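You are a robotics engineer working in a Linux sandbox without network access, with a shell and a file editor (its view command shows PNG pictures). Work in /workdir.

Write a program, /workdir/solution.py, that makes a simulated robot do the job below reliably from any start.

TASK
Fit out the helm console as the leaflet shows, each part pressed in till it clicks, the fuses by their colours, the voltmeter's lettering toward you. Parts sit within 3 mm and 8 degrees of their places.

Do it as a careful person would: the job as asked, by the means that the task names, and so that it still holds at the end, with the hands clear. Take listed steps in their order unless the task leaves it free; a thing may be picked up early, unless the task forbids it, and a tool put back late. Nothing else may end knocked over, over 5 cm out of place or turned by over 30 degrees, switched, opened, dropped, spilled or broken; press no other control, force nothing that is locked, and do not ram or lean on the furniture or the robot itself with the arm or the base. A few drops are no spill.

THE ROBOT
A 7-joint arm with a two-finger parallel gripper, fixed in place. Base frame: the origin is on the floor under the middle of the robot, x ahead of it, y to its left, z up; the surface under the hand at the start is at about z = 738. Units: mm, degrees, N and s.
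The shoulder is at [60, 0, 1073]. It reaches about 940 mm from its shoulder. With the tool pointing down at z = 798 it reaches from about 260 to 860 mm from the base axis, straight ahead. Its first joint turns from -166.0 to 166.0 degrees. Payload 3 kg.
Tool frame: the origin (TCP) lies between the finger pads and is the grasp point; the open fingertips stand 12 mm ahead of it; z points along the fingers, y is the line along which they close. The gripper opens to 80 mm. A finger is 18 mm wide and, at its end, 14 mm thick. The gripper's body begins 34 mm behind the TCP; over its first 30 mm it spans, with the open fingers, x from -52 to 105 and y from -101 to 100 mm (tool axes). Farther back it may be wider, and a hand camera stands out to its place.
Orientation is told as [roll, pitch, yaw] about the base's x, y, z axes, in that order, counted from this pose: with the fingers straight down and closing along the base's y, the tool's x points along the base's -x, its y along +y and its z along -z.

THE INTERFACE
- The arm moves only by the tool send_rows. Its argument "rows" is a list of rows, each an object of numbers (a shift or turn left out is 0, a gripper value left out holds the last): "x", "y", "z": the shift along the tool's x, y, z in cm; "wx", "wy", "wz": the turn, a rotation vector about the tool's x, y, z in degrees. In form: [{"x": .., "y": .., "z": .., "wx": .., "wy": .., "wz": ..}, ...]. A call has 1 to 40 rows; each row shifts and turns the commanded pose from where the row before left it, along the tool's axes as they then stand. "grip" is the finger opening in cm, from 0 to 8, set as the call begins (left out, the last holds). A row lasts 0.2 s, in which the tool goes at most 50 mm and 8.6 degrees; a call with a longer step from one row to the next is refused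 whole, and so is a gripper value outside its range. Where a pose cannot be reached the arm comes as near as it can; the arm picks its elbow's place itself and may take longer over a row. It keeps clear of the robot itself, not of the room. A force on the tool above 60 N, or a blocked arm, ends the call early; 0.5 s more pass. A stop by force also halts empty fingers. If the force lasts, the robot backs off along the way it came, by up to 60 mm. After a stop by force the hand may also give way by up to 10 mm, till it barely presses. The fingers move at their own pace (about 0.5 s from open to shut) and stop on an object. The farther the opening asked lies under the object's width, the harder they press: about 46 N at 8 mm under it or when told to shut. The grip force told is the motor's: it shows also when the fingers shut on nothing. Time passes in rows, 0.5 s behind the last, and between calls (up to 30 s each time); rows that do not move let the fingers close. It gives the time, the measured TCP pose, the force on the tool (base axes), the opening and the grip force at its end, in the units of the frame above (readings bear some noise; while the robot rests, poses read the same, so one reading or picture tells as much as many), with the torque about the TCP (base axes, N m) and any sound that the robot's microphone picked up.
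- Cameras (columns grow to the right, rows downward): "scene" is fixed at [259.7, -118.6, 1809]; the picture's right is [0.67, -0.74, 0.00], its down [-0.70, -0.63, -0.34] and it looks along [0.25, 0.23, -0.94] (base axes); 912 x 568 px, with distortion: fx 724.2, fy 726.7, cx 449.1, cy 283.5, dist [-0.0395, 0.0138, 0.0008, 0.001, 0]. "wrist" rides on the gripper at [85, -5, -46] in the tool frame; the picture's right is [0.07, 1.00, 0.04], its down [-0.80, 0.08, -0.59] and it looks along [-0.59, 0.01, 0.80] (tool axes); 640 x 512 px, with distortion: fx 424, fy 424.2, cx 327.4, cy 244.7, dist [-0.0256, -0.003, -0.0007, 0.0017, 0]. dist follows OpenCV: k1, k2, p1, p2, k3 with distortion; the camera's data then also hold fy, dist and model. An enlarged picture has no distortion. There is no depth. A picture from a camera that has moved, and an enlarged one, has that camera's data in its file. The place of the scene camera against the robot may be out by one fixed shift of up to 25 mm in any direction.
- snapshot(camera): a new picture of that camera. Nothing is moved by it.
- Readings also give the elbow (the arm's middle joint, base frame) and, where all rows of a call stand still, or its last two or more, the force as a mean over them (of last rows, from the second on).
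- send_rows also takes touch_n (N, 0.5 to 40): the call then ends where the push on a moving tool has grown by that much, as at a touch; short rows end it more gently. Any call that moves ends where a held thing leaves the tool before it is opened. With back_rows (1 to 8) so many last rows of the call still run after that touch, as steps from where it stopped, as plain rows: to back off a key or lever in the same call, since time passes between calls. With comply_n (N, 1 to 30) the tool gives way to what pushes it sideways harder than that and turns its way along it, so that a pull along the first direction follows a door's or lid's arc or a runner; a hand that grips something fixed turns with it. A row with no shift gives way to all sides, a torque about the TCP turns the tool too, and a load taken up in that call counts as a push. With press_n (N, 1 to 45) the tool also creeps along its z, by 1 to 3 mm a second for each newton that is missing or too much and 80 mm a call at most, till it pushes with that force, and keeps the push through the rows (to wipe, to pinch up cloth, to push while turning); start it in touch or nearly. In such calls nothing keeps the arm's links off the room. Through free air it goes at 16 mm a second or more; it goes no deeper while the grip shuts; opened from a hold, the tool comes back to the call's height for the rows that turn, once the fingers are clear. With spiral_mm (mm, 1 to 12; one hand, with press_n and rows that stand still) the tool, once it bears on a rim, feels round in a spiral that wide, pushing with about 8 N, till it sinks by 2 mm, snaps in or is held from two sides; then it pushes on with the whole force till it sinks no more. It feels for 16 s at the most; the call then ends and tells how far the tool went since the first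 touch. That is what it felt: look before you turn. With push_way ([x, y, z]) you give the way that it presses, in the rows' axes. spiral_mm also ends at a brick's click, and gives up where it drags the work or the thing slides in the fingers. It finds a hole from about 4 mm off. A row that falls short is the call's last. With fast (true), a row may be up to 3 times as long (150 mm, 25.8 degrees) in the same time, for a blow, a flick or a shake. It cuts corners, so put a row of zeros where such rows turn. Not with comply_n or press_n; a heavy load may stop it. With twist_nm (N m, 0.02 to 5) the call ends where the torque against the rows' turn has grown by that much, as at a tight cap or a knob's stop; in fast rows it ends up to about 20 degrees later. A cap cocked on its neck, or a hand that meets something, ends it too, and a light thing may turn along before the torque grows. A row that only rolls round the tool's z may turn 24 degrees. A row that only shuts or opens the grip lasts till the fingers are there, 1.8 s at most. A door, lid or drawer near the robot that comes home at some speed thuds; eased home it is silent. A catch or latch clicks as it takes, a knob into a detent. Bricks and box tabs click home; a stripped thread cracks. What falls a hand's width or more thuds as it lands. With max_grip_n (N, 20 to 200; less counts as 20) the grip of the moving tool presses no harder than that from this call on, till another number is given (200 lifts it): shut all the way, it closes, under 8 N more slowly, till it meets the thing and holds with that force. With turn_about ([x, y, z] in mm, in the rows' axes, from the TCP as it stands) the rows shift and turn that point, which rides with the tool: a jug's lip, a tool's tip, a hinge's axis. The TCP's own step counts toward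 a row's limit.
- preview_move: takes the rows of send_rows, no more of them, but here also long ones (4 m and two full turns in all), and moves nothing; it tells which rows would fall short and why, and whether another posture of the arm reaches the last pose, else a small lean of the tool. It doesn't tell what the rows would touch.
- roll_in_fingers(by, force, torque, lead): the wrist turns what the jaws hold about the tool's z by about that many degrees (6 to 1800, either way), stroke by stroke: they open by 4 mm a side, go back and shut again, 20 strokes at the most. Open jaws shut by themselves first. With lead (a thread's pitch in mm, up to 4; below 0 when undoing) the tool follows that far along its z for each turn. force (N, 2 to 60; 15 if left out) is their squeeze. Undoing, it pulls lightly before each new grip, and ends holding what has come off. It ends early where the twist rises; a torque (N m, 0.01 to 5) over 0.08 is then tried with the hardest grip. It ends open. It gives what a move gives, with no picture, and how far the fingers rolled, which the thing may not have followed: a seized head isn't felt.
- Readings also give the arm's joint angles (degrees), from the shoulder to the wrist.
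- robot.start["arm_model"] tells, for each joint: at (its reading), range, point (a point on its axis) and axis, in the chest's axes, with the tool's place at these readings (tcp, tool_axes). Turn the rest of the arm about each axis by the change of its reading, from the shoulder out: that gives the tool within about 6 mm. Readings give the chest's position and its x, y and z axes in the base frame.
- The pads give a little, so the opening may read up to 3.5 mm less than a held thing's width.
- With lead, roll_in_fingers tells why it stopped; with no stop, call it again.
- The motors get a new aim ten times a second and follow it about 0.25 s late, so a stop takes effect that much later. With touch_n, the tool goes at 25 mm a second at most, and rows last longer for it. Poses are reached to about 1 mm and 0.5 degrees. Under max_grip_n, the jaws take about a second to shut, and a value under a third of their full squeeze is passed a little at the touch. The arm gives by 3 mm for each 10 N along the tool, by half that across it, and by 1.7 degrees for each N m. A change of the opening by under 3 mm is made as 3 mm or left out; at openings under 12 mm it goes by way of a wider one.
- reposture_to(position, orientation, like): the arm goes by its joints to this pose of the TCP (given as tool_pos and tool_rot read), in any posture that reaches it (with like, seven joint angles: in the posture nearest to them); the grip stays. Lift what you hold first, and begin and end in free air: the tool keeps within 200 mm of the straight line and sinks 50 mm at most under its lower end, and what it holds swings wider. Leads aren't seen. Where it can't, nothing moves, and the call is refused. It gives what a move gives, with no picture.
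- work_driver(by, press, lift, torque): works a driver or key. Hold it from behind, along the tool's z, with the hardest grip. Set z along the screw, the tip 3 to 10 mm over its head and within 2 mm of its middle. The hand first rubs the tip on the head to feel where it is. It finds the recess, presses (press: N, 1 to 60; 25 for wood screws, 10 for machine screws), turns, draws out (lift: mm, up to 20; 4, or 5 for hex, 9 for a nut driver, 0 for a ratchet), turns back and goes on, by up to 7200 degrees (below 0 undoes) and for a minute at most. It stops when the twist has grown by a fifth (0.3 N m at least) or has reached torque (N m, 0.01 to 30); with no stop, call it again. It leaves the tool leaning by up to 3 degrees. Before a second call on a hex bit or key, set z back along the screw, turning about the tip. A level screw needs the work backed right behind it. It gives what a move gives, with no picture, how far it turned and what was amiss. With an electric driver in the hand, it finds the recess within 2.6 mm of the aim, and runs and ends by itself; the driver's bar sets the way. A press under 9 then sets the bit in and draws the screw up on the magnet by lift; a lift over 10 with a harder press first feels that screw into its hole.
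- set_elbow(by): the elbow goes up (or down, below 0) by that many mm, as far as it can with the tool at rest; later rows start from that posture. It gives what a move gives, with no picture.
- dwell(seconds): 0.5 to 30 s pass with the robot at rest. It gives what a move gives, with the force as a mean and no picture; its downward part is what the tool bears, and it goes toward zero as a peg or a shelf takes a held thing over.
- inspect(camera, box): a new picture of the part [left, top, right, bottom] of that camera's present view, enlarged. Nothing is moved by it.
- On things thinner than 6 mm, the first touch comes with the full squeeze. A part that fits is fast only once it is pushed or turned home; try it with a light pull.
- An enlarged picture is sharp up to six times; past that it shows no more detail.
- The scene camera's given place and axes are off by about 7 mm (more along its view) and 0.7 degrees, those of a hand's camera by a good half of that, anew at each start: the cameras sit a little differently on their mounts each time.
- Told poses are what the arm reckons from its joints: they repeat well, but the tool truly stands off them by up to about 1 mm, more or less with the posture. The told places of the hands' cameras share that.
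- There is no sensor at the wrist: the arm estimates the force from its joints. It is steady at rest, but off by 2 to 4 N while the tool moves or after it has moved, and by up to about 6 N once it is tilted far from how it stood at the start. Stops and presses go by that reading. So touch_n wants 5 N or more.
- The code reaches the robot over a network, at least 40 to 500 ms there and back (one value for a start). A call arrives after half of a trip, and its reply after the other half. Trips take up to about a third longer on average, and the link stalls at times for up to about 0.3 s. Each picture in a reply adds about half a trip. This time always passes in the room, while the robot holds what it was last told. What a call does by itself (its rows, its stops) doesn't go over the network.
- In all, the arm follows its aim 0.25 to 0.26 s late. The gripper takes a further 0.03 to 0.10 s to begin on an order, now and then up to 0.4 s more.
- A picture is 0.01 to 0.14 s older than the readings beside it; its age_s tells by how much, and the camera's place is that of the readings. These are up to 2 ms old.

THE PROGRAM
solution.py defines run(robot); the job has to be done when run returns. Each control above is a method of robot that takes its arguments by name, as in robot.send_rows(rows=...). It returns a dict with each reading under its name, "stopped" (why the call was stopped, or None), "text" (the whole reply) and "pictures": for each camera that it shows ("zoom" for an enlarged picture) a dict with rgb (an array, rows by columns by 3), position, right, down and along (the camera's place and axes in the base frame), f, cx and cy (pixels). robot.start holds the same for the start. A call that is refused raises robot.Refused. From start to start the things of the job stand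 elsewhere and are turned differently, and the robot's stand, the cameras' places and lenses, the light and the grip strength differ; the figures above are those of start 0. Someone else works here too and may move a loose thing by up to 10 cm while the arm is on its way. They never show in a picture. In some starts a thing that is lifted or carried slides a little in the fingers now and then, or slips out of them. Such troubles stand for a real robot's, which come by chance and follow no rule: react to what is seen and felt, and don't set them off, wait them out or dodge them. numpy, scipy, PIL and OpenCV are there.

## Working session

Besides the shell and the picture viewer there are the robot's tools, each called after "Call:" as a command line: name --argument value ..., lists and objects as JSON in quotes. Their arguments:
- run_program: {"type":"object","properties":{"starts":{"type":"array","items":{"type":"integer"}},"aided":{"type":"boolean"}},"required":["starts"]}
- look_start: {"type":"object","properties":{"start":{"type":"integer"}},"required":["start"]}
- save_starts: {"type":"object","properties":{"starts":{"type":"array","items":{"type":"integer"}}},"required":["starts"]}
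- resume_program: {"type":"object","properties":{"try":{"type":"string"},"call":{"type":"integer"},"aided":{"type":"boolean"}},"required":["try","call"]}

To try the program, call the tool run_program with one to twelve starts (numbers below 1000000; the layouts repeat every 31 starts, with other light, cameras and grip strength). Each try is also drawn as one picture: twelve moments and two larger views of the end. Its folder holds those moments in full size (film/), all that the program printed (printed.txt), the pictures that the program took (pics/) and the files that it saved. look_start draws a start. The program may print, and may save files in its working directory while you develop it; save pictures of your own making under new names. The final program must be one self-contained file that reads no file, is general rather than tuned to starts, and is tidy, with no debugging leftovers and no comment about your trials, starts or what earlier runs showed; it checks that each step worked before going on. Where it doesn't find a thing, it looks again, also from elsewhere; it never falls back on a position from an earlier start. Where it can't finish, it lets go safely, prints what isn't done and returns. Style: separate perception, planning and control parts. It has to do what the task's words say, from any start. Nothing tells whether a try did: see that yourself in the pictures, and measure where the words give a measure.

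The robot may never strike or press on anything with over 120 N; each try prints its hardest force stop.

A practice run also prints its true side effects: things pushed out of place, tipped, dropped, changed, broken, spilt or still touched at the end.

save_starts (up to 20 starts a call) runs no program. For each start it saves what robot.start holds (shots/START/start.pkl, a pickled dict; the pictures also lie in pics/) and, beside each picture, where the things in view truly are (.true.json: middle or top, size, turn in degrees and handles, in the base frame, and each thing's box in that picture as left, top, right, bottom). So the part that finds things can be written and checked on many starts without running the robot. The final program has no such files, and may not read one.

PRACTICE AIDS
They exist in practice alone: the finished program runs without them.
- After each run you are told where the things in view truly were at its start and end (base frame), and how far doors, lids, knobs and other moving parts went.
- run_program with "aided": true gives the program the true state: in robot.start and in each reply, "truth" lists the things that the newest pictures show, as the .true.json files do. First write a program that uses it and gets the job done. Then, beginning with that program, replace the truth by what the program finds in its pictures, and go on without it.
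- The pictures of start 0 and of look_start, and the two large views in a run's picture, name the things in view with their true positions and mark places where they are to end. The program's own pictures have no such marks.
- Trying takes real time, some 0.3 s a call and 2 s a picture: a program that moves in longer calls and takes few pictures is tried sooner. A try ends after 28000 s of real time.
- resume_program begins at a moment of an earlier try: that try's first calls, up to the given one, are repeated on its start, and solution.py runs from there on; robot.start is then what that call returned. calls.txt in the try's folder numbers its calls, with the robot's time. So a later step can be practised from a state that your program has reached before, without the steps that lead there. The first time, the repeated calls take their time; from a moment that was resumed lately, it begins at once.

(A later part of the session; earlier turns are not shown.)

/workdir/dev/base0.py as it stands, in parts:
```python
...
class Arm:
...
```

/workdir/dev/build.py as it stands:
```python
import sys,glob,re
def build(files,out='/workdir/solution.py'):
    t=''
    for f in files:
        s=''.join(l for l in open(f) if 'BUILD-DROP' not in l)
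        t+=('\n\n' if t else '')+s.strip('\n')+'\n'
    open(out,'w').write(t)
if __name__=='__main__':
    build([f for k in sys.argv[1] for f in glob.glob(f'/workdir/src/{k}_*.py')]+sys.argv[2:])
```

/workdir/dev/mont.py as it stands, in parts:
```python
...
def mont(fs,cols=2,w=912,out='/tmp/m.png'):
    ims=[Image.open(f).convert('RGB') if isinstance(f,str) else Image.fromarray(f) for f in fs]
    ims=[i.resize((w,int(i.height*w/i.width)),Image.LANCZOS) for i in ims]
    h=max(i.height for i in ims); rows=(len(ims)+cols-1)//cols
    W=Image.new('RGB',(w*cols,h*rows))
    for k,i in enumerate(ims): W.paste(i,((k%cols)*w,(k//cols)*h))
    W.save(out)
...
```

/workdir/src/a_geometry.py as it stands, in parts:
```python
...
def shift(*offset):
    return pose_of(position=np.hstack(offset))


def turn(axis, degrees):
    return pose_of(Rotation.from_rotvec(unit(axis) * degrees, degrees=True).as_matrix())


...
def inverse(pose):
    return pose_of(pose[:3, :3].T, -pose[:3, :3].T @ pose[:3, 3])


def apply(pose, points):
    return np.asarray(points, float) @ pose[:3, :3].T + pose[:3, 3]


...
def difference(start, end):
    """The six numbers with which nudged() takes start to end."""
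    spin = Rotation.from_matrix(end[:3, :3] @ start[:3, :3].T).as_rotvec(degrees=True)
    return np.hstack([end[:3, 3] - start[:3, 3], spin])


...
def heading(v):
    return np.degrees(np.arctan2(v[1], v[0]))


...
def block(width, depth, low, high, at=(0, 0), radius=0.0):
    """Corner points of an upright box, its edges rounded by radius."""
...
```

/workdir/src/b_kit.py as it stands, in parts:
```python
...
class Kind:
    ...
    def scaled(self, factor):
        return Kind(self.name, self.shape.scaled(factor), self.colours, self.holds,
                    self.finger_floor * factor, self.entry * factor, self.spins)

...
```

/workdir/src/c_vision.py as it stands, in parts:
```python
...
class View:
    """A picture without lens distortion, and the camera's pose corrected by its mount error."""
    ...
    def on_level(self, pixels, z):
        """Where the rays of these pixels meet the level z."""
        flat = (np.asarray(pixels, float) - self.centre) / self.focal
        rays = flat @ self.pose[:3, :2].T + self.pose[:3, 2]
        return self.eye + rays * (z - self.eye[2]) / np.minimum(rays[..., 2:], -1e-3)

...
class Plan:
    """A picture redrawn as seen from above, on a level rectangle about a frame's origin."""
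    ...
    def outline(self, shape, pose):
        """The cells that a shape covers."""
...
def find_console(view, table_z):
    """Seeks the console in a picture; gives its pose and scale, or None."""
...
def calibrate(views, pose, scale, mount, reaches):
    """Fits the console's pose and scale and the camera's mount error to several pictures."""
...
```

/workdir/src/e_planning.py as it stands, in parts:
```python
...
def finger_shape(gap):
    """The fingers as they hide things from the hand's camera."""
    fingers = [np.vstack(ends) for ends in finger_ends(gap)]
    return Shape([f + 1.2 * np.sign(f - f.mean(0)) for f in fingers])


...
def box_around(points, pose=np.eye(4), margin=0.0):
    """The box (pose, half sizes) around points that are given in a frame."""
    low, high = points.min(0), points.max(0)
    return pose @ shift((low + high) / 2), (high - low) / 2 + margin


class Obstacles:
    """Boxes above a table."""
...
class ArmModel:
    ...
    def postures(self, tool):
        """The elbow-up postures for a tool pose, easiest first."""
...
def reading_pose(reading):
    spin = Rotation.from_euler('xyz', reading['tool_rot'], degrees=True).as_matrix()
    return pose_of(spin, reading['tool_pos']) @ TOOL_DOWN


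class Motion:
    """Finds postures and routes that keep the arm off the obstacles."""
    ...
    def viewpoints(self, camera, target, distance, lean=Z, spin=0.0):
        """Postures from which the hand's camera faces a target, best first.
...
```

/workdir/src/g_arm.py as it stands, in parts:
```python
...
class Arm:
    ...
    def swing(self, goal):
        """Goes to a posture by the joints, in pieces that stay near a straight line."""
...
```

View /workdir/start0/pics/000_scene.png

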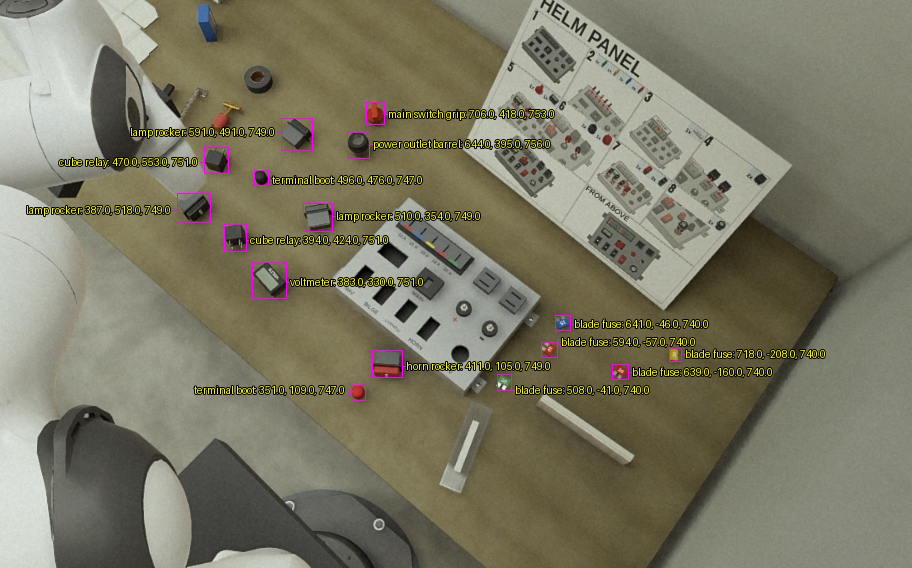

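```bash
cd /workdir; ls shots/0 shots/0/pics; python3 -c "
import json
d=json.load(open('shots/0/pics/000_scene.true.json'))
print(json.dumps(d)[:2500])
"; ls runs/003_start0/pics runs/004_start0/pics runs/005_start0/pics| head -60; cat dev/mont.py; cat dev/t3.py dev/t4.py
```

```text
shots/0:
pics
start.pkl

shots/0/pics:
000_scene.json
000_scene.png
000_scene.true.json
000_wrist.json
000_wrist.png
000_wrist.true.json
{"time_s": 0.0, "things": [{"name": "lamp rocker", "centre": [387.0, 518.0, 749.0], "size": [24.0, 43.0, 37.0], "yaw": 90.0, "tilt": 84, "foot_top_z": [735.0, 763.0], "box": [177, 193, 210, 222]}, {"name": "lamp rocker", "centre": [510.0, 354.0, 749.0], "size": [24.0, 43.0, 37.0], "yaw": -127.0, "tilt": 84, "foot_top_z": [735.0, 763.0], "box": [303, 203, 332, 231]}, {"name": "lamp rocker", "centre": [591.0, 491.0, 749.0], "size": [24.0, 43.0, 37.0], "yaw": -177.0, "tilt": 84, "foot_top_z": [735.0, 763.0], "box": [281, 118, 312, 150]}, {"name": "horn rocker", "centre": [411.0, 105.0, 749.0], "size": [24.0, 43.0, 37.0], "yaw": 39.0, "tilt": 84, "foot_top_z": [735.0, 763.0], "box": [372, 350, 402, 377]}, {"name": "voltmeter", "centre": [383.0, 330.0, 751.0], "size": [47.0, 29.0, 27.0], "yaw": 85.0, "tilt": 0, "foot_top_z": [738.0, 765.0], "box": [252, 262, 286, 298]}, {"name": "power outlet barrel", "centre": [644.0, 395.0, 756.0], "size": [35.0, 35.0, 38.0], "yaw": 62.0, "tilt": 0, "foot_top_z": [738.0, 775.0], "box": [347, 132, 369, 158]}, {"name": "main switch grip", "centre": [706.0, 418.0, 753.0], "size": [30.0, 30.0, 30.0], "yaw": 139.0, "tilt": 0, "foot_top_z": [738.0, 768.0], "box": [366, 102, 384, 124]}, {"name": "cube relay", "centre": [394.0, 424.0, 751.0], "size": [26.0, 26.0, 34.0], "yaw": -128.0, "tilt": 90, "foot_top_z": [738.0, 764.0], "box":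 [224, 224, 246, 251]}, {"name": "cube relay", "centre": [470.0, 553.0, 751.0], "size": [26.0, 26.0, 34.0], "yaw": 25.0, "tilt": 90, "foot_top_z": [738.0, 764.0], "box": [204, 147, 228, 173]}, {"name": "terminal boot", "centre": [351.0, 109.0, 747.0], "size": [20.0, 20.0, 19.0], "yaw": 36.0, "tilt": 0, "foot_top_z": [738.0, 756.0], "box": [351, 385, 365, 400]}, {"name": "terminal boot", "centre": [496.0, 476.0, 747.0], "size": [20.0, 20.0, 19.0], "yaw": 157.0, "tilt": 0, "foot_top_z": [738.0, 756.0], "box": [254, 170, 268, 185]}, {"name": "blade fuse", "centre": [639.0, -160.0, 740.0], "size": [5.0, 18.0, 18.0], "yaw": 179.0, "tilt": 87, "foot_top_z": [737.0, 743.0], "box": [612, 364, 628, 379]}, {"name": "blade fuse", "centre": [641.0, -46.0, 740.0], "size": [5.0, 18.0, 18.0], "yaw": 64.0, "tilt": 87, "foot_top_z": [737.0, 743.0], "box": [555, 315, 570, 330]}, {"name": "blade fuse", "centre": [718.0, -208.0, 740.0], "size": [5.0, 18.0, 18.0], "yaw": -55.0, "tilt": 87, "foot_top_z": [737.0, 743.0], "box": [669, 348, 681, 361]}, {"name": "blade fuse", "centre": [594.0, -57.0, 740.0], "size": [5.0, 18.0, 18.
runs/003_start0/pics:
000_scene.json
000_scene.png
000_wrist.json
000_wrist.png
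001_zoom.json
001_zoom.png
002_zoom.json
002_zoom.png

runs/004_start0/pics:
000_scene.json
000_scene.png
000_wrist.json
000_wrist.png
001_zoom.json
001_zoom.png
002_zoom.json
002_zoom.png
003_zoom.json
003_zoom.png
004_zoom.json
004_zoom.png
005_zoom.json
005_zoom.png
006_zoom.json
006_zoom.png
007_wrist.json
007_wrist.png

runs/005_start0/pics:
000_scene.json
000_scene.png
000_wrist.json
000_wrist.png
004_zoom.json
004_zoom.png
007_zoom.json
007_zoom.png
011_zoom.json
011_zoom.png
import sys
from PIL import Image
def mont(fs,cols=2,w=912,out='/tmp/m.png'):
    ims=[Image.open(f).convert('RGB') if isinstance(f,str) else Image.fromarray(f) for f in fs]
    ims=[i.resize((w,int(i.height*w/i.width)),Image.LANCZOS) for i in ims]
    h=max(i.height for i in ims); rows=(len(ims)+cols-1)//cols
    W=Image.new('RGB',(w*cols,h*rows))
    for k,i in enumerate(ims): W.paste(i,((k%cols)*w,(k//cols)*h))
    W.save(out)
if __name__=='__main__': mont(sys.argv[3:],int(sys.argv[1]),int(sys.argv[2]))
import sys; sys.path.insert(0,'/workdir/src')
from c_vision import *
import pickle,time,json
np.set_printoptions(suppress=True,precision=2,linewidth=170)
for k in KINDS: print(k.name,[(r[2,:3].round(2)) for r in k.rests])
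out={}
for i in range(31):
    s=pickle.load(open(f'../shots/{i}/start.pkl','rb')); t=time.time()
    r=find_console(View(s['pictures']['scene']),740)
    print(i,r and (r[0][:3,3],heading(r[0][:3,1]).round(1),round(r[1],3)),round(time.time()-t,1),end=' | ')
V=[View(v[1]) for v in pickle.load(open('../runs/006_start0/views.pkl','rb'))]
p,s=find_console(V[5],740); print(p[:3,3],s)
for vs in (V[0:25:5],V[:25]):
    p2,s2,m,a=calibrate(vs,p,s,np.eye(4),(8,6,4,3,2,1,1)); print(p2[:3,3],s2,difference(np.eye(4),m),a)
import sys; sys.path.insert(0,'/workdir/src')
from g_arm import *
import pickle,time,json
from mont import mont
np.set_printoptions(suppress=True,precision=2,linewidth=170)
for k in KINDS: print(k.name,[tuple(r[2,:3].round(2).tolist()) for r in k.rests])
s=pickle.load(open(f'../shots/0/start.pkl','rb')); m=ArmModel(s)
V=pickle.load(open('../runs/006_start0/views.pkl','rb'))
t=time.time()
for v in V[::9]:
    T=pose_of(v[3],v[2]); P=m.postures(T); print(difference(m.tool_poses(v[4])[0],T),v[4],P[:1],len(P))
print(time.time()-t)
ims=[]
for i in (1,2,3,8,22,20):
    s=pickle.load(open(f'../shots/{i}/start.pkl','rb')); m=ArmModel(s); v=View(s['pictures']['scene']); im=v.rgb.copy()
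    for c,r in zip(m.centres,m.radii): cv2.circle(im,v.project(c).astype(int),int(r*v.pixels_per_mm(c)),(255,0,0),1)
    for u in v.project(apply(m.tool,HAND_POINTS)): cv2.circle(im,u.astype(int),1,(0,0,255),-1)
    ims.append(im)
mont(ims,3,600)
```

```bash
cd /workdir; python3 -c "
import pickle,sys
sys.path.insert(0,'dev')
from mont import mont
v=pickle.load(open('runs/006_start0/views.pkl','rb'))
print([(i,x[0]) for i,x in enumerate(v)])
mont([x[1]['rgb'] for x in v[25:52]],6,320)
"
```

```text
[(0, 'console'), (1, 'console'), (2, 'console'), (3, 'console'), (4, 'console'), (5, 'console'), (6, 'console'), (7, 'console'), (8, 'console'), (9, 'console'), (10, 'console'), (11, 'console'), (12, 'console'), (13, 'console'), (14, 'console'), (15, 'console'), (16, 'console'), (17, 'console'), (18, 'console'), (19, 'console'), (20, 'console'), (21, 'console'), (22, 'console'), (23, 'console'), (24, 'console'), (25, 'rocker'), (26, 'rocker'), (27, 'rocker'), (28, 'fuse'), (29, 'fuse'), (30, 'fuse'), (31, 'cover'), (32, 'cover'), (33, 'cover'), (34, 'boot'), (35, 'boot'), (36, 'volt'), (37, 'volt'), (38, 'volt'), (39, 'relay'), (40, 'relay'), (41, 'relay'), (42, 'relay2'), (43, 'relay2'), (44, 'relay2'), (45, 'rocker2'), (46, 'rocker2'), (47, 'outlet'), (48, 'outlet'), (49, 'grip'), (50, 'grip'), (51, 'grip')]
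```

View /tmp/m.png

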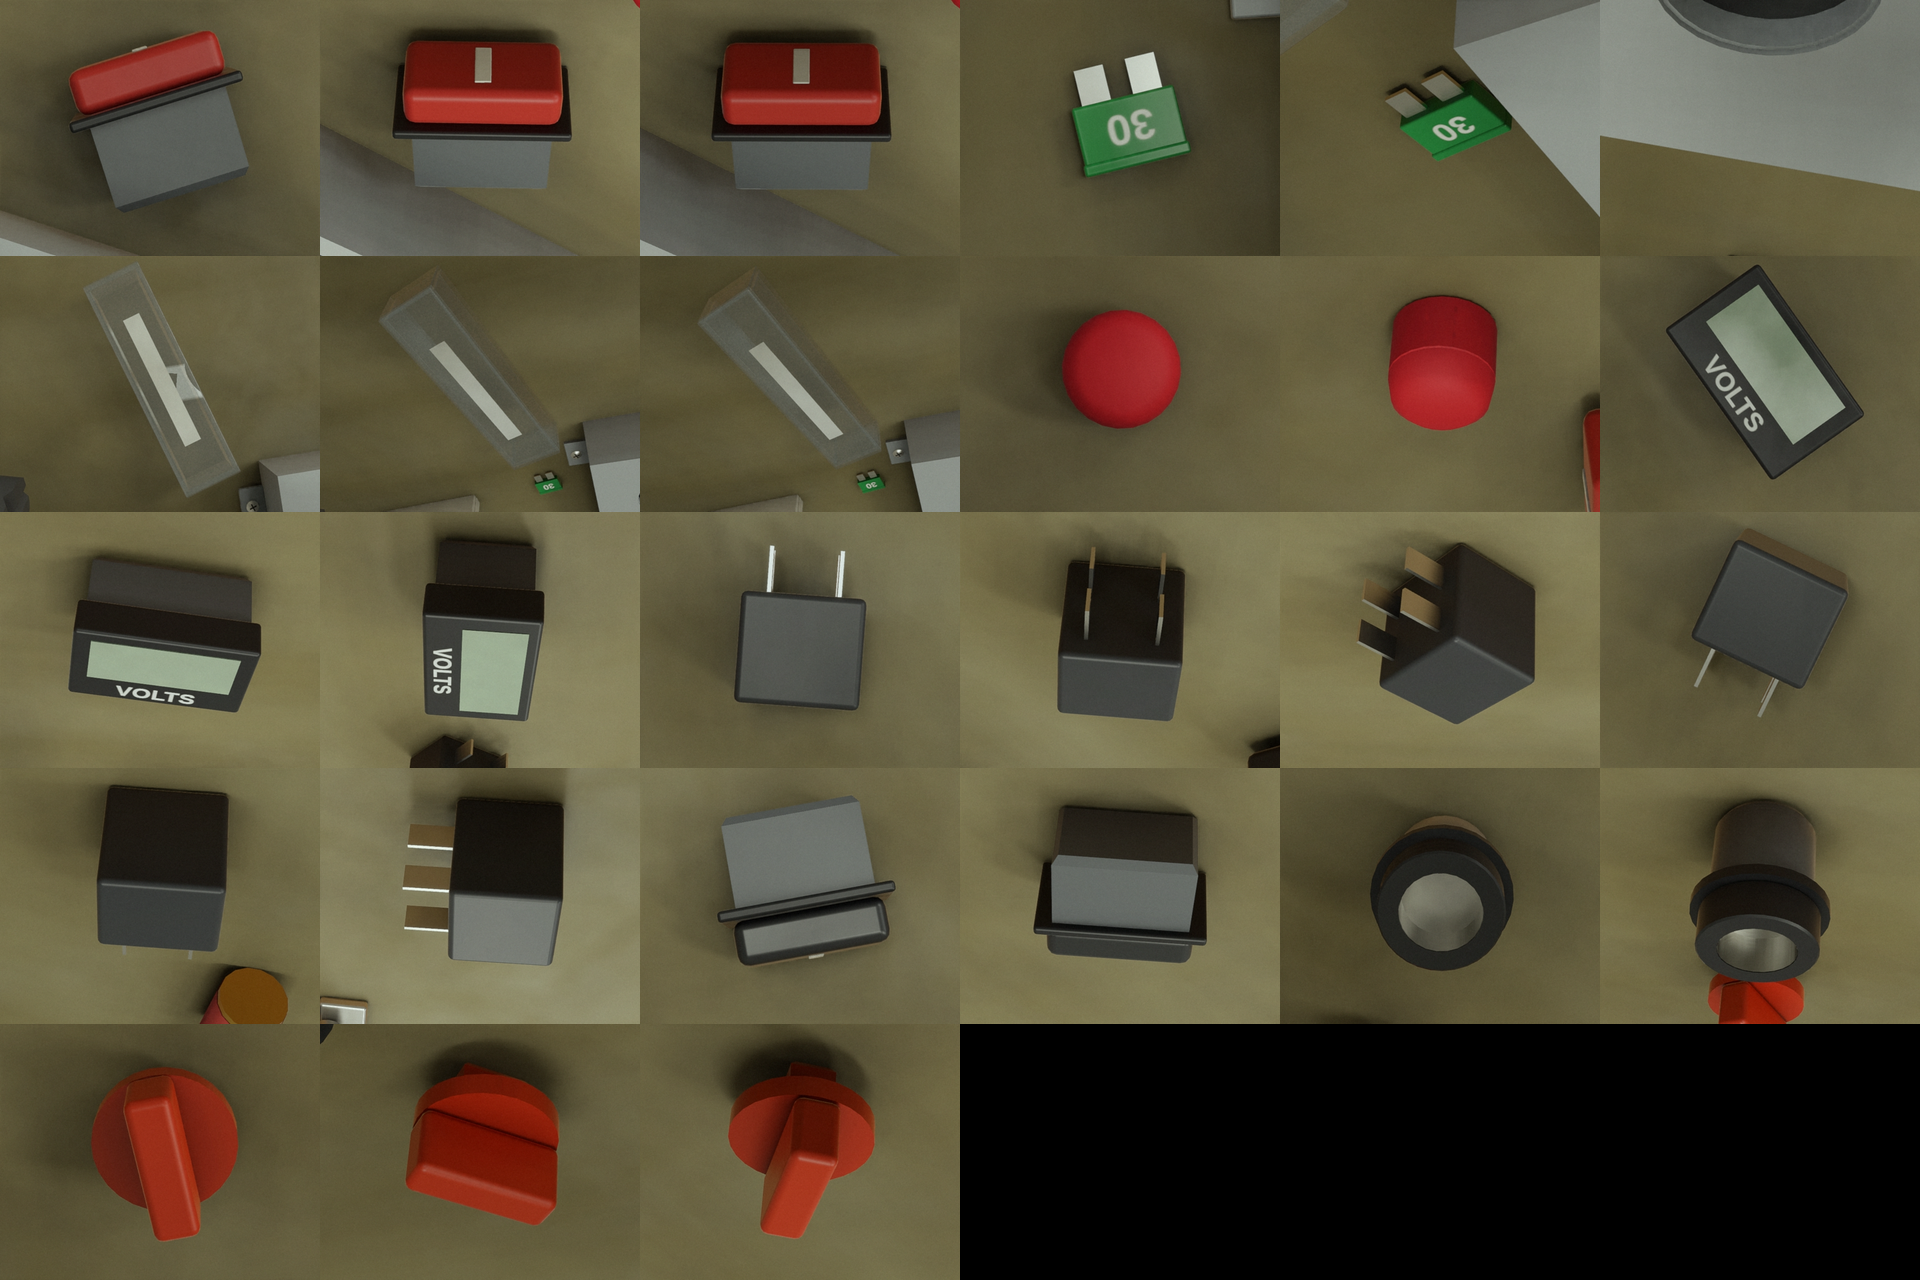

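```bash
cd /workdir; python3 -c "
import pickle,sys
sys.path.insert(0,'dev')
from mont import mont
v=pickle.load(open('runs/006_start0/views.pkl','rb'))
mont([v[i][1]['rgb'] for i in (5,6,7,8,9,10)],3,600,'/tmp/m2.png')
"
```

```text
(no output)
```

View /tmp/m2.png

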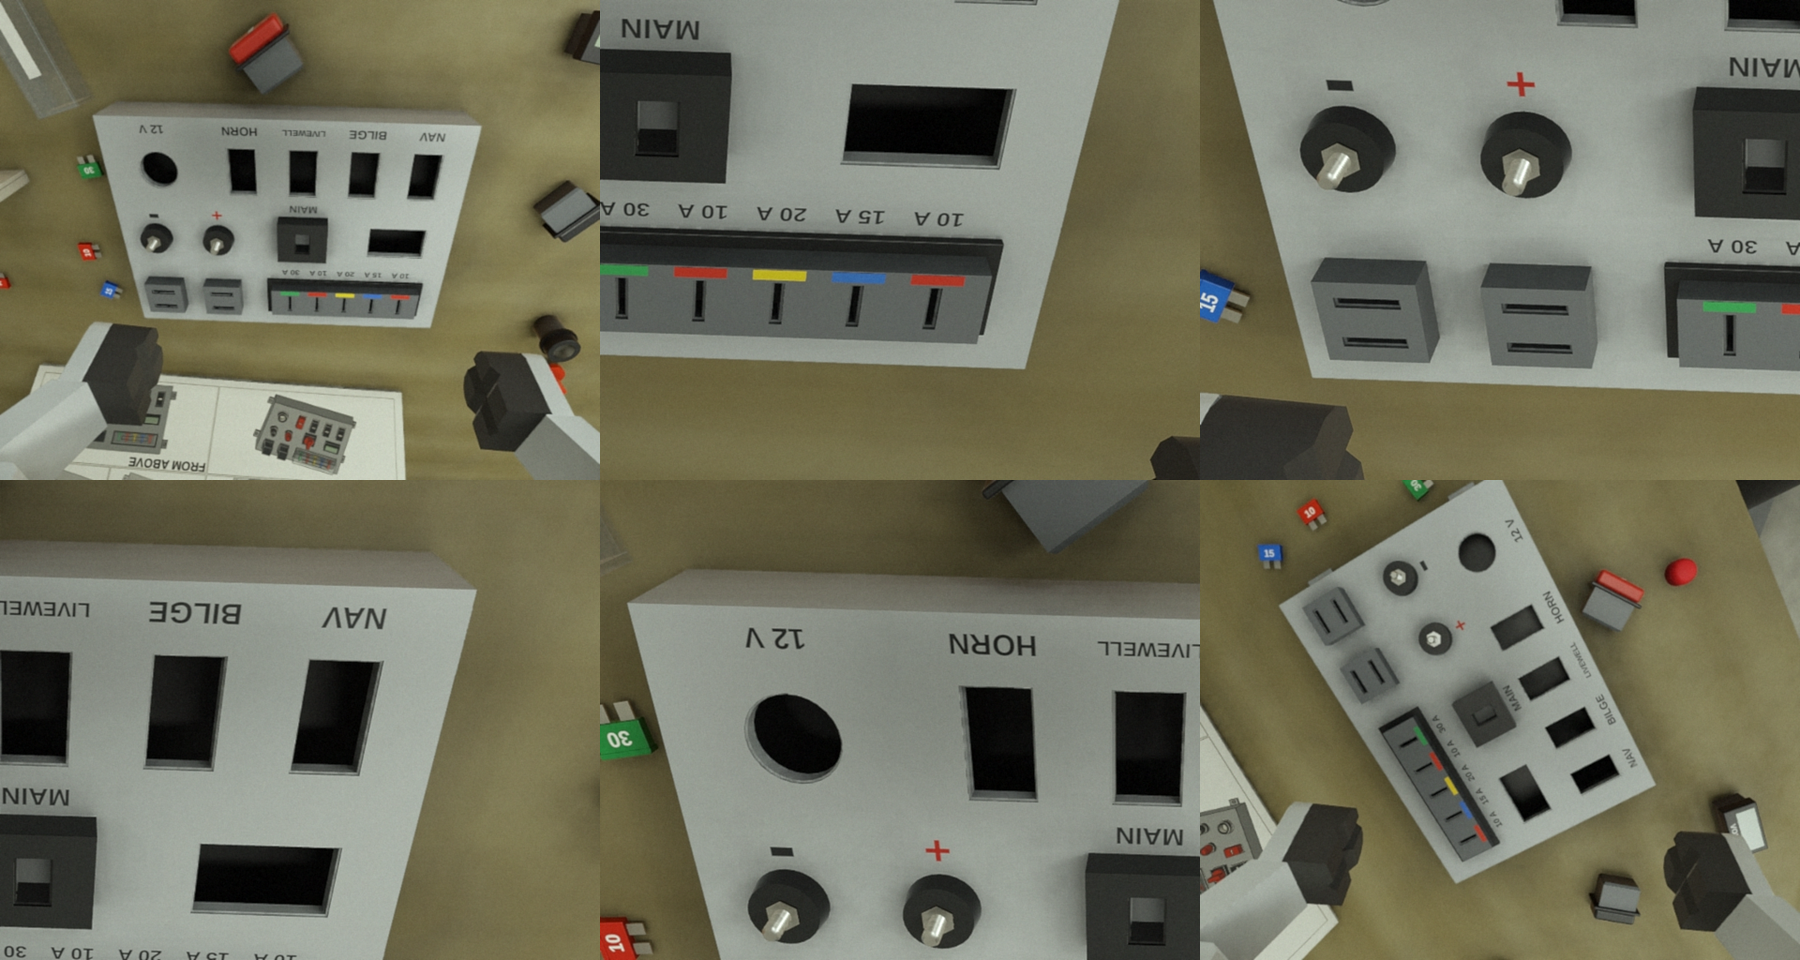

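```bash
cd /workdir; cat > dev/t5.py <<'E'
import sys; sys.path.insert(0,'/workdir/src')
from g_arm import *
import pickle,time,json
np.set_printoptions(suppress=True,precision=0,linewidth=170)
out={}
for i in range(31):
    s=pickle.load(open(f'../shots/{i}/start.pkl','rb'))
    r=find_console(View(s['pictures']['scene']),740)
    if r:
        out[i]=r
        print(i,'shoulder in console',apply(inverse(r[0]),(60,0,1073))[:2],'hand',apply(inverse(r[0]),s['tool_pos']),end=' | ')
pickle.dump(out,open('consoles.pkl','wb'))
print(s['arm_model']['range']); print([k for k in s])
E
cd dev; python3 t5.py; cat ../runs/005_start0/pics/004_zoom.json; cat ../runs/005_start0/pics/000_wrist.json; head -5 ../runs/005_start0/calls.txt
```

```text
0 shoulder in console [ 109. -461.] hand [-300. -135.  265.] | 2 shoulder in console [   6. -576.] hand [ 336. -230.  234.] | 3 shoulder in console [  33. -439.] hand [-208.  -69.  223.] | 4 shoulder in console [  53. -582.] hand [   6. -204.  276.] | 5 shoulder in console [  -1. -559.] hand [-292. -242.  292.] | 6 shoulder in console [  19. -564.] hand [-188. -274.  225.] | 7 shoulder in console [ 135. -561.] hand [ 256. -174.  268.] | 9 shoulder in console [  72. -478.] hand [ 335. -148.  267.] | 10 shoulder in console [  68. -578.] hand [ 276. -146.  245.] | 11 shoulder in console [ -38. -596.] hand [ 102. -187.  291.] | 13 shoulder in console [ -33. -545.] hand [-366. -197.  295.] | 14 shoulder in console [   8. -534.] hand [-315. -218.  279.] | 15 shoulder in console [-185. -560.] hand [ 147. -277.  281.] | 16 shoulder in console [ 148. -533.] hand [-209. -306.  263.] | 18 shoulder in console [ -62. -626.] hand [ 163. -264.  335.] | 19 shoulder in console [  88. -521.] hand [ 243. -203.  294.] | 20 shoulder in console [  16. -554.] hand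 [-40. -87. 287.] | 21 shoulder in console [  78. -557.] hand [ 195. -160.  230.] | 22 shoulder in console [ 120. -520.] hand [ 205. -195.  302.] | 23 shoulder in console [-178. -581.] hand [-130. -188.  313.] | 24 shoulder in console [ -94. -579.] hand [  95. -235.  328.] | 26 shoulder in console [  89. -556.] hand [ 226. -191.  244.] | 27 shoulder in console [  24. -603.] hand [-178. -224.  238.] | 29 shoulder in console [ -38. -632.] hand [ 199. -383.  303.] | 30 shoulder in console [-103. -636.] hand [ 174. -374.  302.] | [[-164.0, 164.0], [-99.0, 99.0], [-164.0, 164.0], [6.0, 174.0], [-164.0, 164.0], [-33.0, 179.0], [-209.0, 119.0]]
['stopped', 'text', 'time_s', 'tool_pos', 'tool_rot', 'force', 'torque', 'finger_gap', 'finger_force', 'joint angles', 'elbow', 'chest position', 'chest axes', 'pictures', 'arm_model']
{"position": [259.7, -118.6, 1809.0], "right": [0.6731, -0.7395, 0.0], "down": [-0.6965, -0.634, -0.3362], "along": [0.2486, 0.2263, -0.9418], "f": 1463.2, "cx": 266.5, "cy": 112.9, "age_s": 0.065}{"position": [277.5, 421.1, 1091.6], "right": [-0.0665, 0.9971, -0.0379], "down": [0.8011, 0.076, 0.5937], "along": [0.5948, 0.0092, -0.8038], "f": 424.0, "cx": 327.4, "cy": 244.7, "fy": 424.2, "dist": [-0.0256, -0.003, -0.0007, 0.0017, 0], "model": "radial", "age_s": 0.023}1 3.9 s send_rows
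2 8.1 s send_rows
3 8.4 s inspect
4 14.3 s send_rows
5 14.6 s inspect
```

```bash
cd /workdir; cat > dev/e4.py <<'E'
def overview_posture(arm, bearing, table_z):
    tool = (shift(arm.model.shoulder[:2], table_z + 430) @ turn(Z, bearing) @ shift(400, 0, 0)
            @ turn(Y, 12) @ TOOL_DOWN)
    return arm.model.postures(tool)[0]


def run(robot):
    import pickle, time
    np.set_printoptions(suppress=True, precision=2, linewidth=170)
    arm = Arm(robot)
    scene = View(robot.start['pictures']['scene'])
    table_z = 738
    aim = scene.on_level(scene.centre, table_z)
    arm.swing(overview_posture(arm, heading(arm.pose[:3, 3] - arm.model.shoulder), table_z))
    for side in (0, 30, -30, 60):
        arm.swing(overview_posture(arm, heading(aim - arm.model.shoulder) + side, table_z))
        views = [arm.look()]
        found = find_console(views[0], table_z)
        if found:
            break
    console, scale = found
    table_z = console[2, 3] - PANEL[2] * scale
    boxes = [box_around(block(700, 300, -40, 220, (0, 340)), console), box_around(CONSOLE.points * scale, console)]
    motion = Motion(arm.model, Obstacles(table_z, boxes))

    def look(eye, target, spin=0):
        eye, target = apply(console, eye), apply(console, target)
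        for joints in motion.viewpoints(arm.camera, target, np.linalg.norm(eye - target), eye - target, spin):
            route = motion.route(arm.joints, joints, arm.gap)
            if route:
                for q in route:
                    arm.swing(q)
                return arm.look()
        print('no view', eye, target)
    views = [look((0, -40, 400), (0, 0, 0)), look((-70, -70, 190), (-20, 0, 0), -35), look((70, -70, 190), (20, 0, 0), 35),
             look((40, -40, 330), (0, 0, 0), 80), look((-40, -40, 330), (0, 0, 0), -80)]
    console, scale, arm.mount, agreement = calibrate(views, console, scale, arm.mount, (8, 6, 4, 3, 2, 1, 1))
    print(side, console[:3, 3], round(scale, 4), difference(np.eye(4), arm.mount), round(agreement, 2))
    around = [look((60, -120, 420), (380, 0, -40)), look((-60, -120, 420), (-420, 0, -40)), look((0, -120, 400), (0, 260, 20))]
    boxes.append(box_around(block(100, 2000, -40, 1000, (530, 0)), console))
    boxes.append(box_around(block(2000, 100, -40, 1000, (0, 470)), console))
    motion = Motion(arm.model, Obstacles(table_z, boxes))
    truth = {}
    for x, y in ((-430, -130), (-430, 130), (-150, 130), (-150, -130), (110, -130), (110, 130), (340, 130), (340, -130)):
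        view = look((x, y - 20, 360), (x, y, -40))
    pickle.dump((console, scale, arm.mount, arm.told_camera), open('cal.pkl', 'wb'))
    print(arm.reply['time_s'])
E
python3 dev/build.py abceg dev/e4.py
```

```text
(no output)
```

Call:
run_program --starts '[0]'

```text
start 0: the program ran to its end; ended at 51 s after 35 calls; force stops 0; side effects: none; picture: runs/009_start0/film.png
truly, at the start (base frame, mm): lamp rocker middle [387.0, 518.0, 749.0], turned 90.0 degrees; lamp rocker middle [510.0, 354.0, 749.0], turned -127.0 degrees; lamp rocker middle [591.0, 491.0, 749.0], turned -177.0 degrees; horn rocker middle [411.0, 105.0, 749.0], turned 39.0 degrees; voltmeter middle [383.0, 330.0, 751.0], turned 85.0 degrees; power outlet barrel middle [644.0, 395.0, 756.0], turned 62.0 degrees; main switch grip middle [706.0, 418.0, 753.0], turned 139.0 degrees; cube relay middle [394.0, 424.0, 751.0], turned -128.0 degrees; cube relay middle [470.0, 553.0, 751.0], turned 25.0 degrees; terminal boot middle [351.0, 109.0, 747.0], turned 36.0 degrees; terminal boot middle [496.0, 476.0, 747.0], turned 157.0 degrees; blade fuse middle [639.0, -160.0, 740.0], turned 179.0 degrees; blade fuse middle [641.0, -46.0, 740.0], turned 64.0 degrees; blade fuse middle [718.0, -208.0, 740.0], turned -55.0 degrees; blade fuse middle [594.0, -57.0, 740.0], turned 96.0 degrees; blade fuse middle [508.0, -41.0, 740.0], turned -167.0 degrees
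truly, at the end (base frame, mm): lamp rocker middle [387.0, 518.0, 749.0], turned 90.0 degrees; lamp rocker middle [510.0, 354.0, 749.0], turned -127.0 degrees; lamp rocker middle [591.0, 491.0, 749.0], turned -177.0 degrees; horn rocker middle [411.0, 105.0, 749.0], turned 39.0 degrees; voltmeter middle [383.0, 330.0, 751.0], turned 85.0 degrees; power outlet barrel middle [644.0, 395.0, 756.0], turned 62.0 degrees; main switch grip middle [706.0, 418.0, 753.0], turned 139.0 degrees; cube relay middle [394.0, 424.0, 751.0], turned -128.0 degrees; cube relay middle [470.0, 553.0, 751.0], turned 25.0 degrees; terminal boot middle [351.0, 109.0, 747.0], turned 36.0 degrees; terminal boot middle [496.0, 476.0, 747.0], turned 157.0 degrees; blade fuse middle [639.0, -160.0, 740.0], turned 179.0 degrees; blade fuse middle [641.0, -46.0, 740.0], turned 64.0 degrees; blade fuse middle [594.0, -57.0, 740.0], turned 96.0 degrees; blade fuse middle [508.0, -41.0, 740.0], turned -167.0 degrees; fuse cover middle [398.0, -63.0, 751.0], turned -160.0 degrees
0 [539.26 125.95 775.59] 0.9462 [-2.    1.89 -2.83 -0.27  0.46 -0.32] 0.8
50.4
```

```bash
cd /workdir; ls runs/009_start0/pics/*.png | wc -l; python3 dev/mont.py 5 380 $(ls runs/009_start0/pics/*wrist.png | tail -n +2)
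```

```text
19
```

View /tmp/m.png

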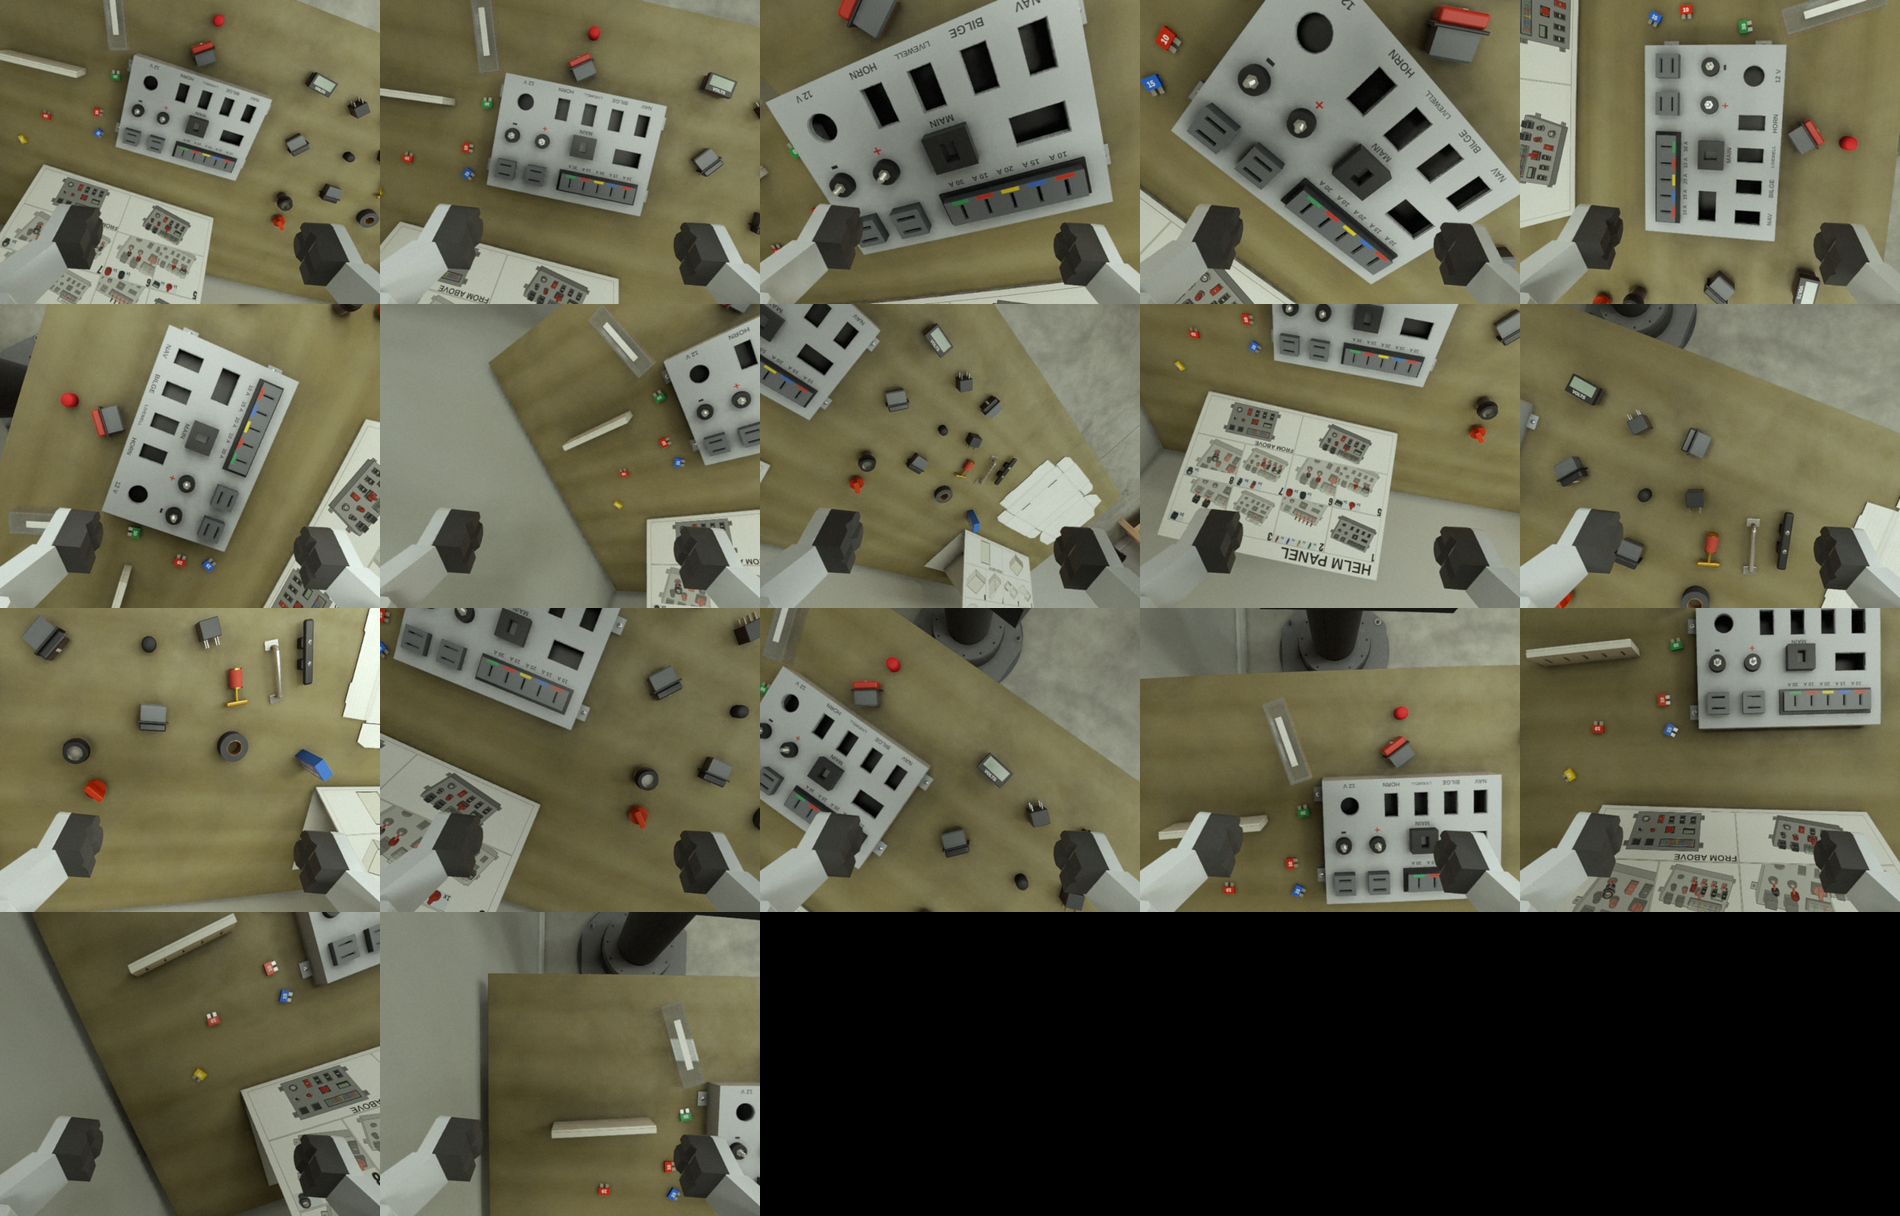

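```bash
cd /workdir/dev; cat > t6.py <<'E'
import sys; sys.path.insert(0,'/workdir/src')
from g_arm import *
import pickle,time,json
from mont import mont
np.set_printoptions(suppress=True,precision=2,linewidth=170)
C=pickle.load(open('consoles.pkl','rb'))
rows=[]
for i,(c,sc) in C.items():
    s=pickle.load(open(f'../shots/{i}/start.pkl','rb'))
    v=View(s['pictures']['wrist'],blockers=[(finger_shape(80),reading_pose(s))])
    p=Plan(v,c@shift(0,0,-40*sc),(-560,-240),(440,190),2)
    m=p.seen&~p.outline(CONSOLE.scaled(sc),c)
    rgb=np.median(p.rgb[m],0); l=np.log(rgb+8); t=l-l.mean()
    rows.append((np.linalg.norm(t),i,rgb,t,v))
rows.sort(key=lambda r:r[0])
for r in rows: print(r[1],r[2].round(),r[3],end=' | ')
ims=[]
for r in rows[:6]+rows[-2:]:
    v=r[4]; l=np.log(v.smooth+8); t=l-l.mean(2,keepdims=True)
    d=np.linalg.norm(t-r[3],axis=2)/r[0]
    ims+=[v.rgb,cv2.applyColorMap(np.clip(d*255,0,255).astype(np.uint8),cv2.COLORMAP_JET)[...,::-1].copy()]
mont(ims,4,450)
E
python3 t6.py
```

```text
26 [103.  86.  73.] [ 0.16 -0.01 -0.15] | 16 [114. 105.  79.] [ 0.14  0.06 -0.2 ] | 11 [123.  99.  84.] [ 0.19 -0.02 -0.17] | 13 [164. 130. 113.] [ 0.19 -0.03 -0.16] | 18 [140. 117.  95.] [ 0.18  0.01 -0.19] | 24 [148. 112. 100.] [ 0.21 -0.05 -0.16] | 22 [129. 103.  84.] [ 0.2  -0.01 -0.19] | 2 [126.  93.  78.] [ 0.24 -0.04 -0.2 ] | 29 [132. 108.  81.] [ 0.21  0.03 -0.24] | 10 [141. 116.  86.] [ 0.21  0.03 -0.24] | 0 [124. 118.  78.] [ 0.16  0.11 -0.27] | 5 [159. 116.  96.] [ 0.26 -0.04 -0.22] | 20 [134. 110.  79.] [ 0.22  0.04 -0.26] | 15 [108.  86.  62.] [ 0.24  0.02 -0.26] | 4 [175. 156. 102.] [ 0.2  0.1 -0.3] | 9 [117. 100.  66.] [ 0.22  0.08 -0.3 ] | 14 [147. 102.  82.] [ 0.3  -0.05 -0.24] | 30 [142. 105.  76.] [ 0.29  0.   -0.29] | 7 [130. 110.  69.] [ 0.25  0.09 -0.34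] | 19 [138.  86.  73.] [ 0.34 -0.1  -0.24] | 3 [163. 125.  83.] [ 0.29  0.04 -0.34] | 21 [142. 109.  71.] [ 0.3   0.05 -0.35] | 6 [116. 100.  59.] [ 0.25  0.12 -0.37] | 27 [141. 114.  70.] [ 0.28  0.08 -0.36] | 23 [123. 100.  60.] [ 0.28  0.09 -0.37] | 
```

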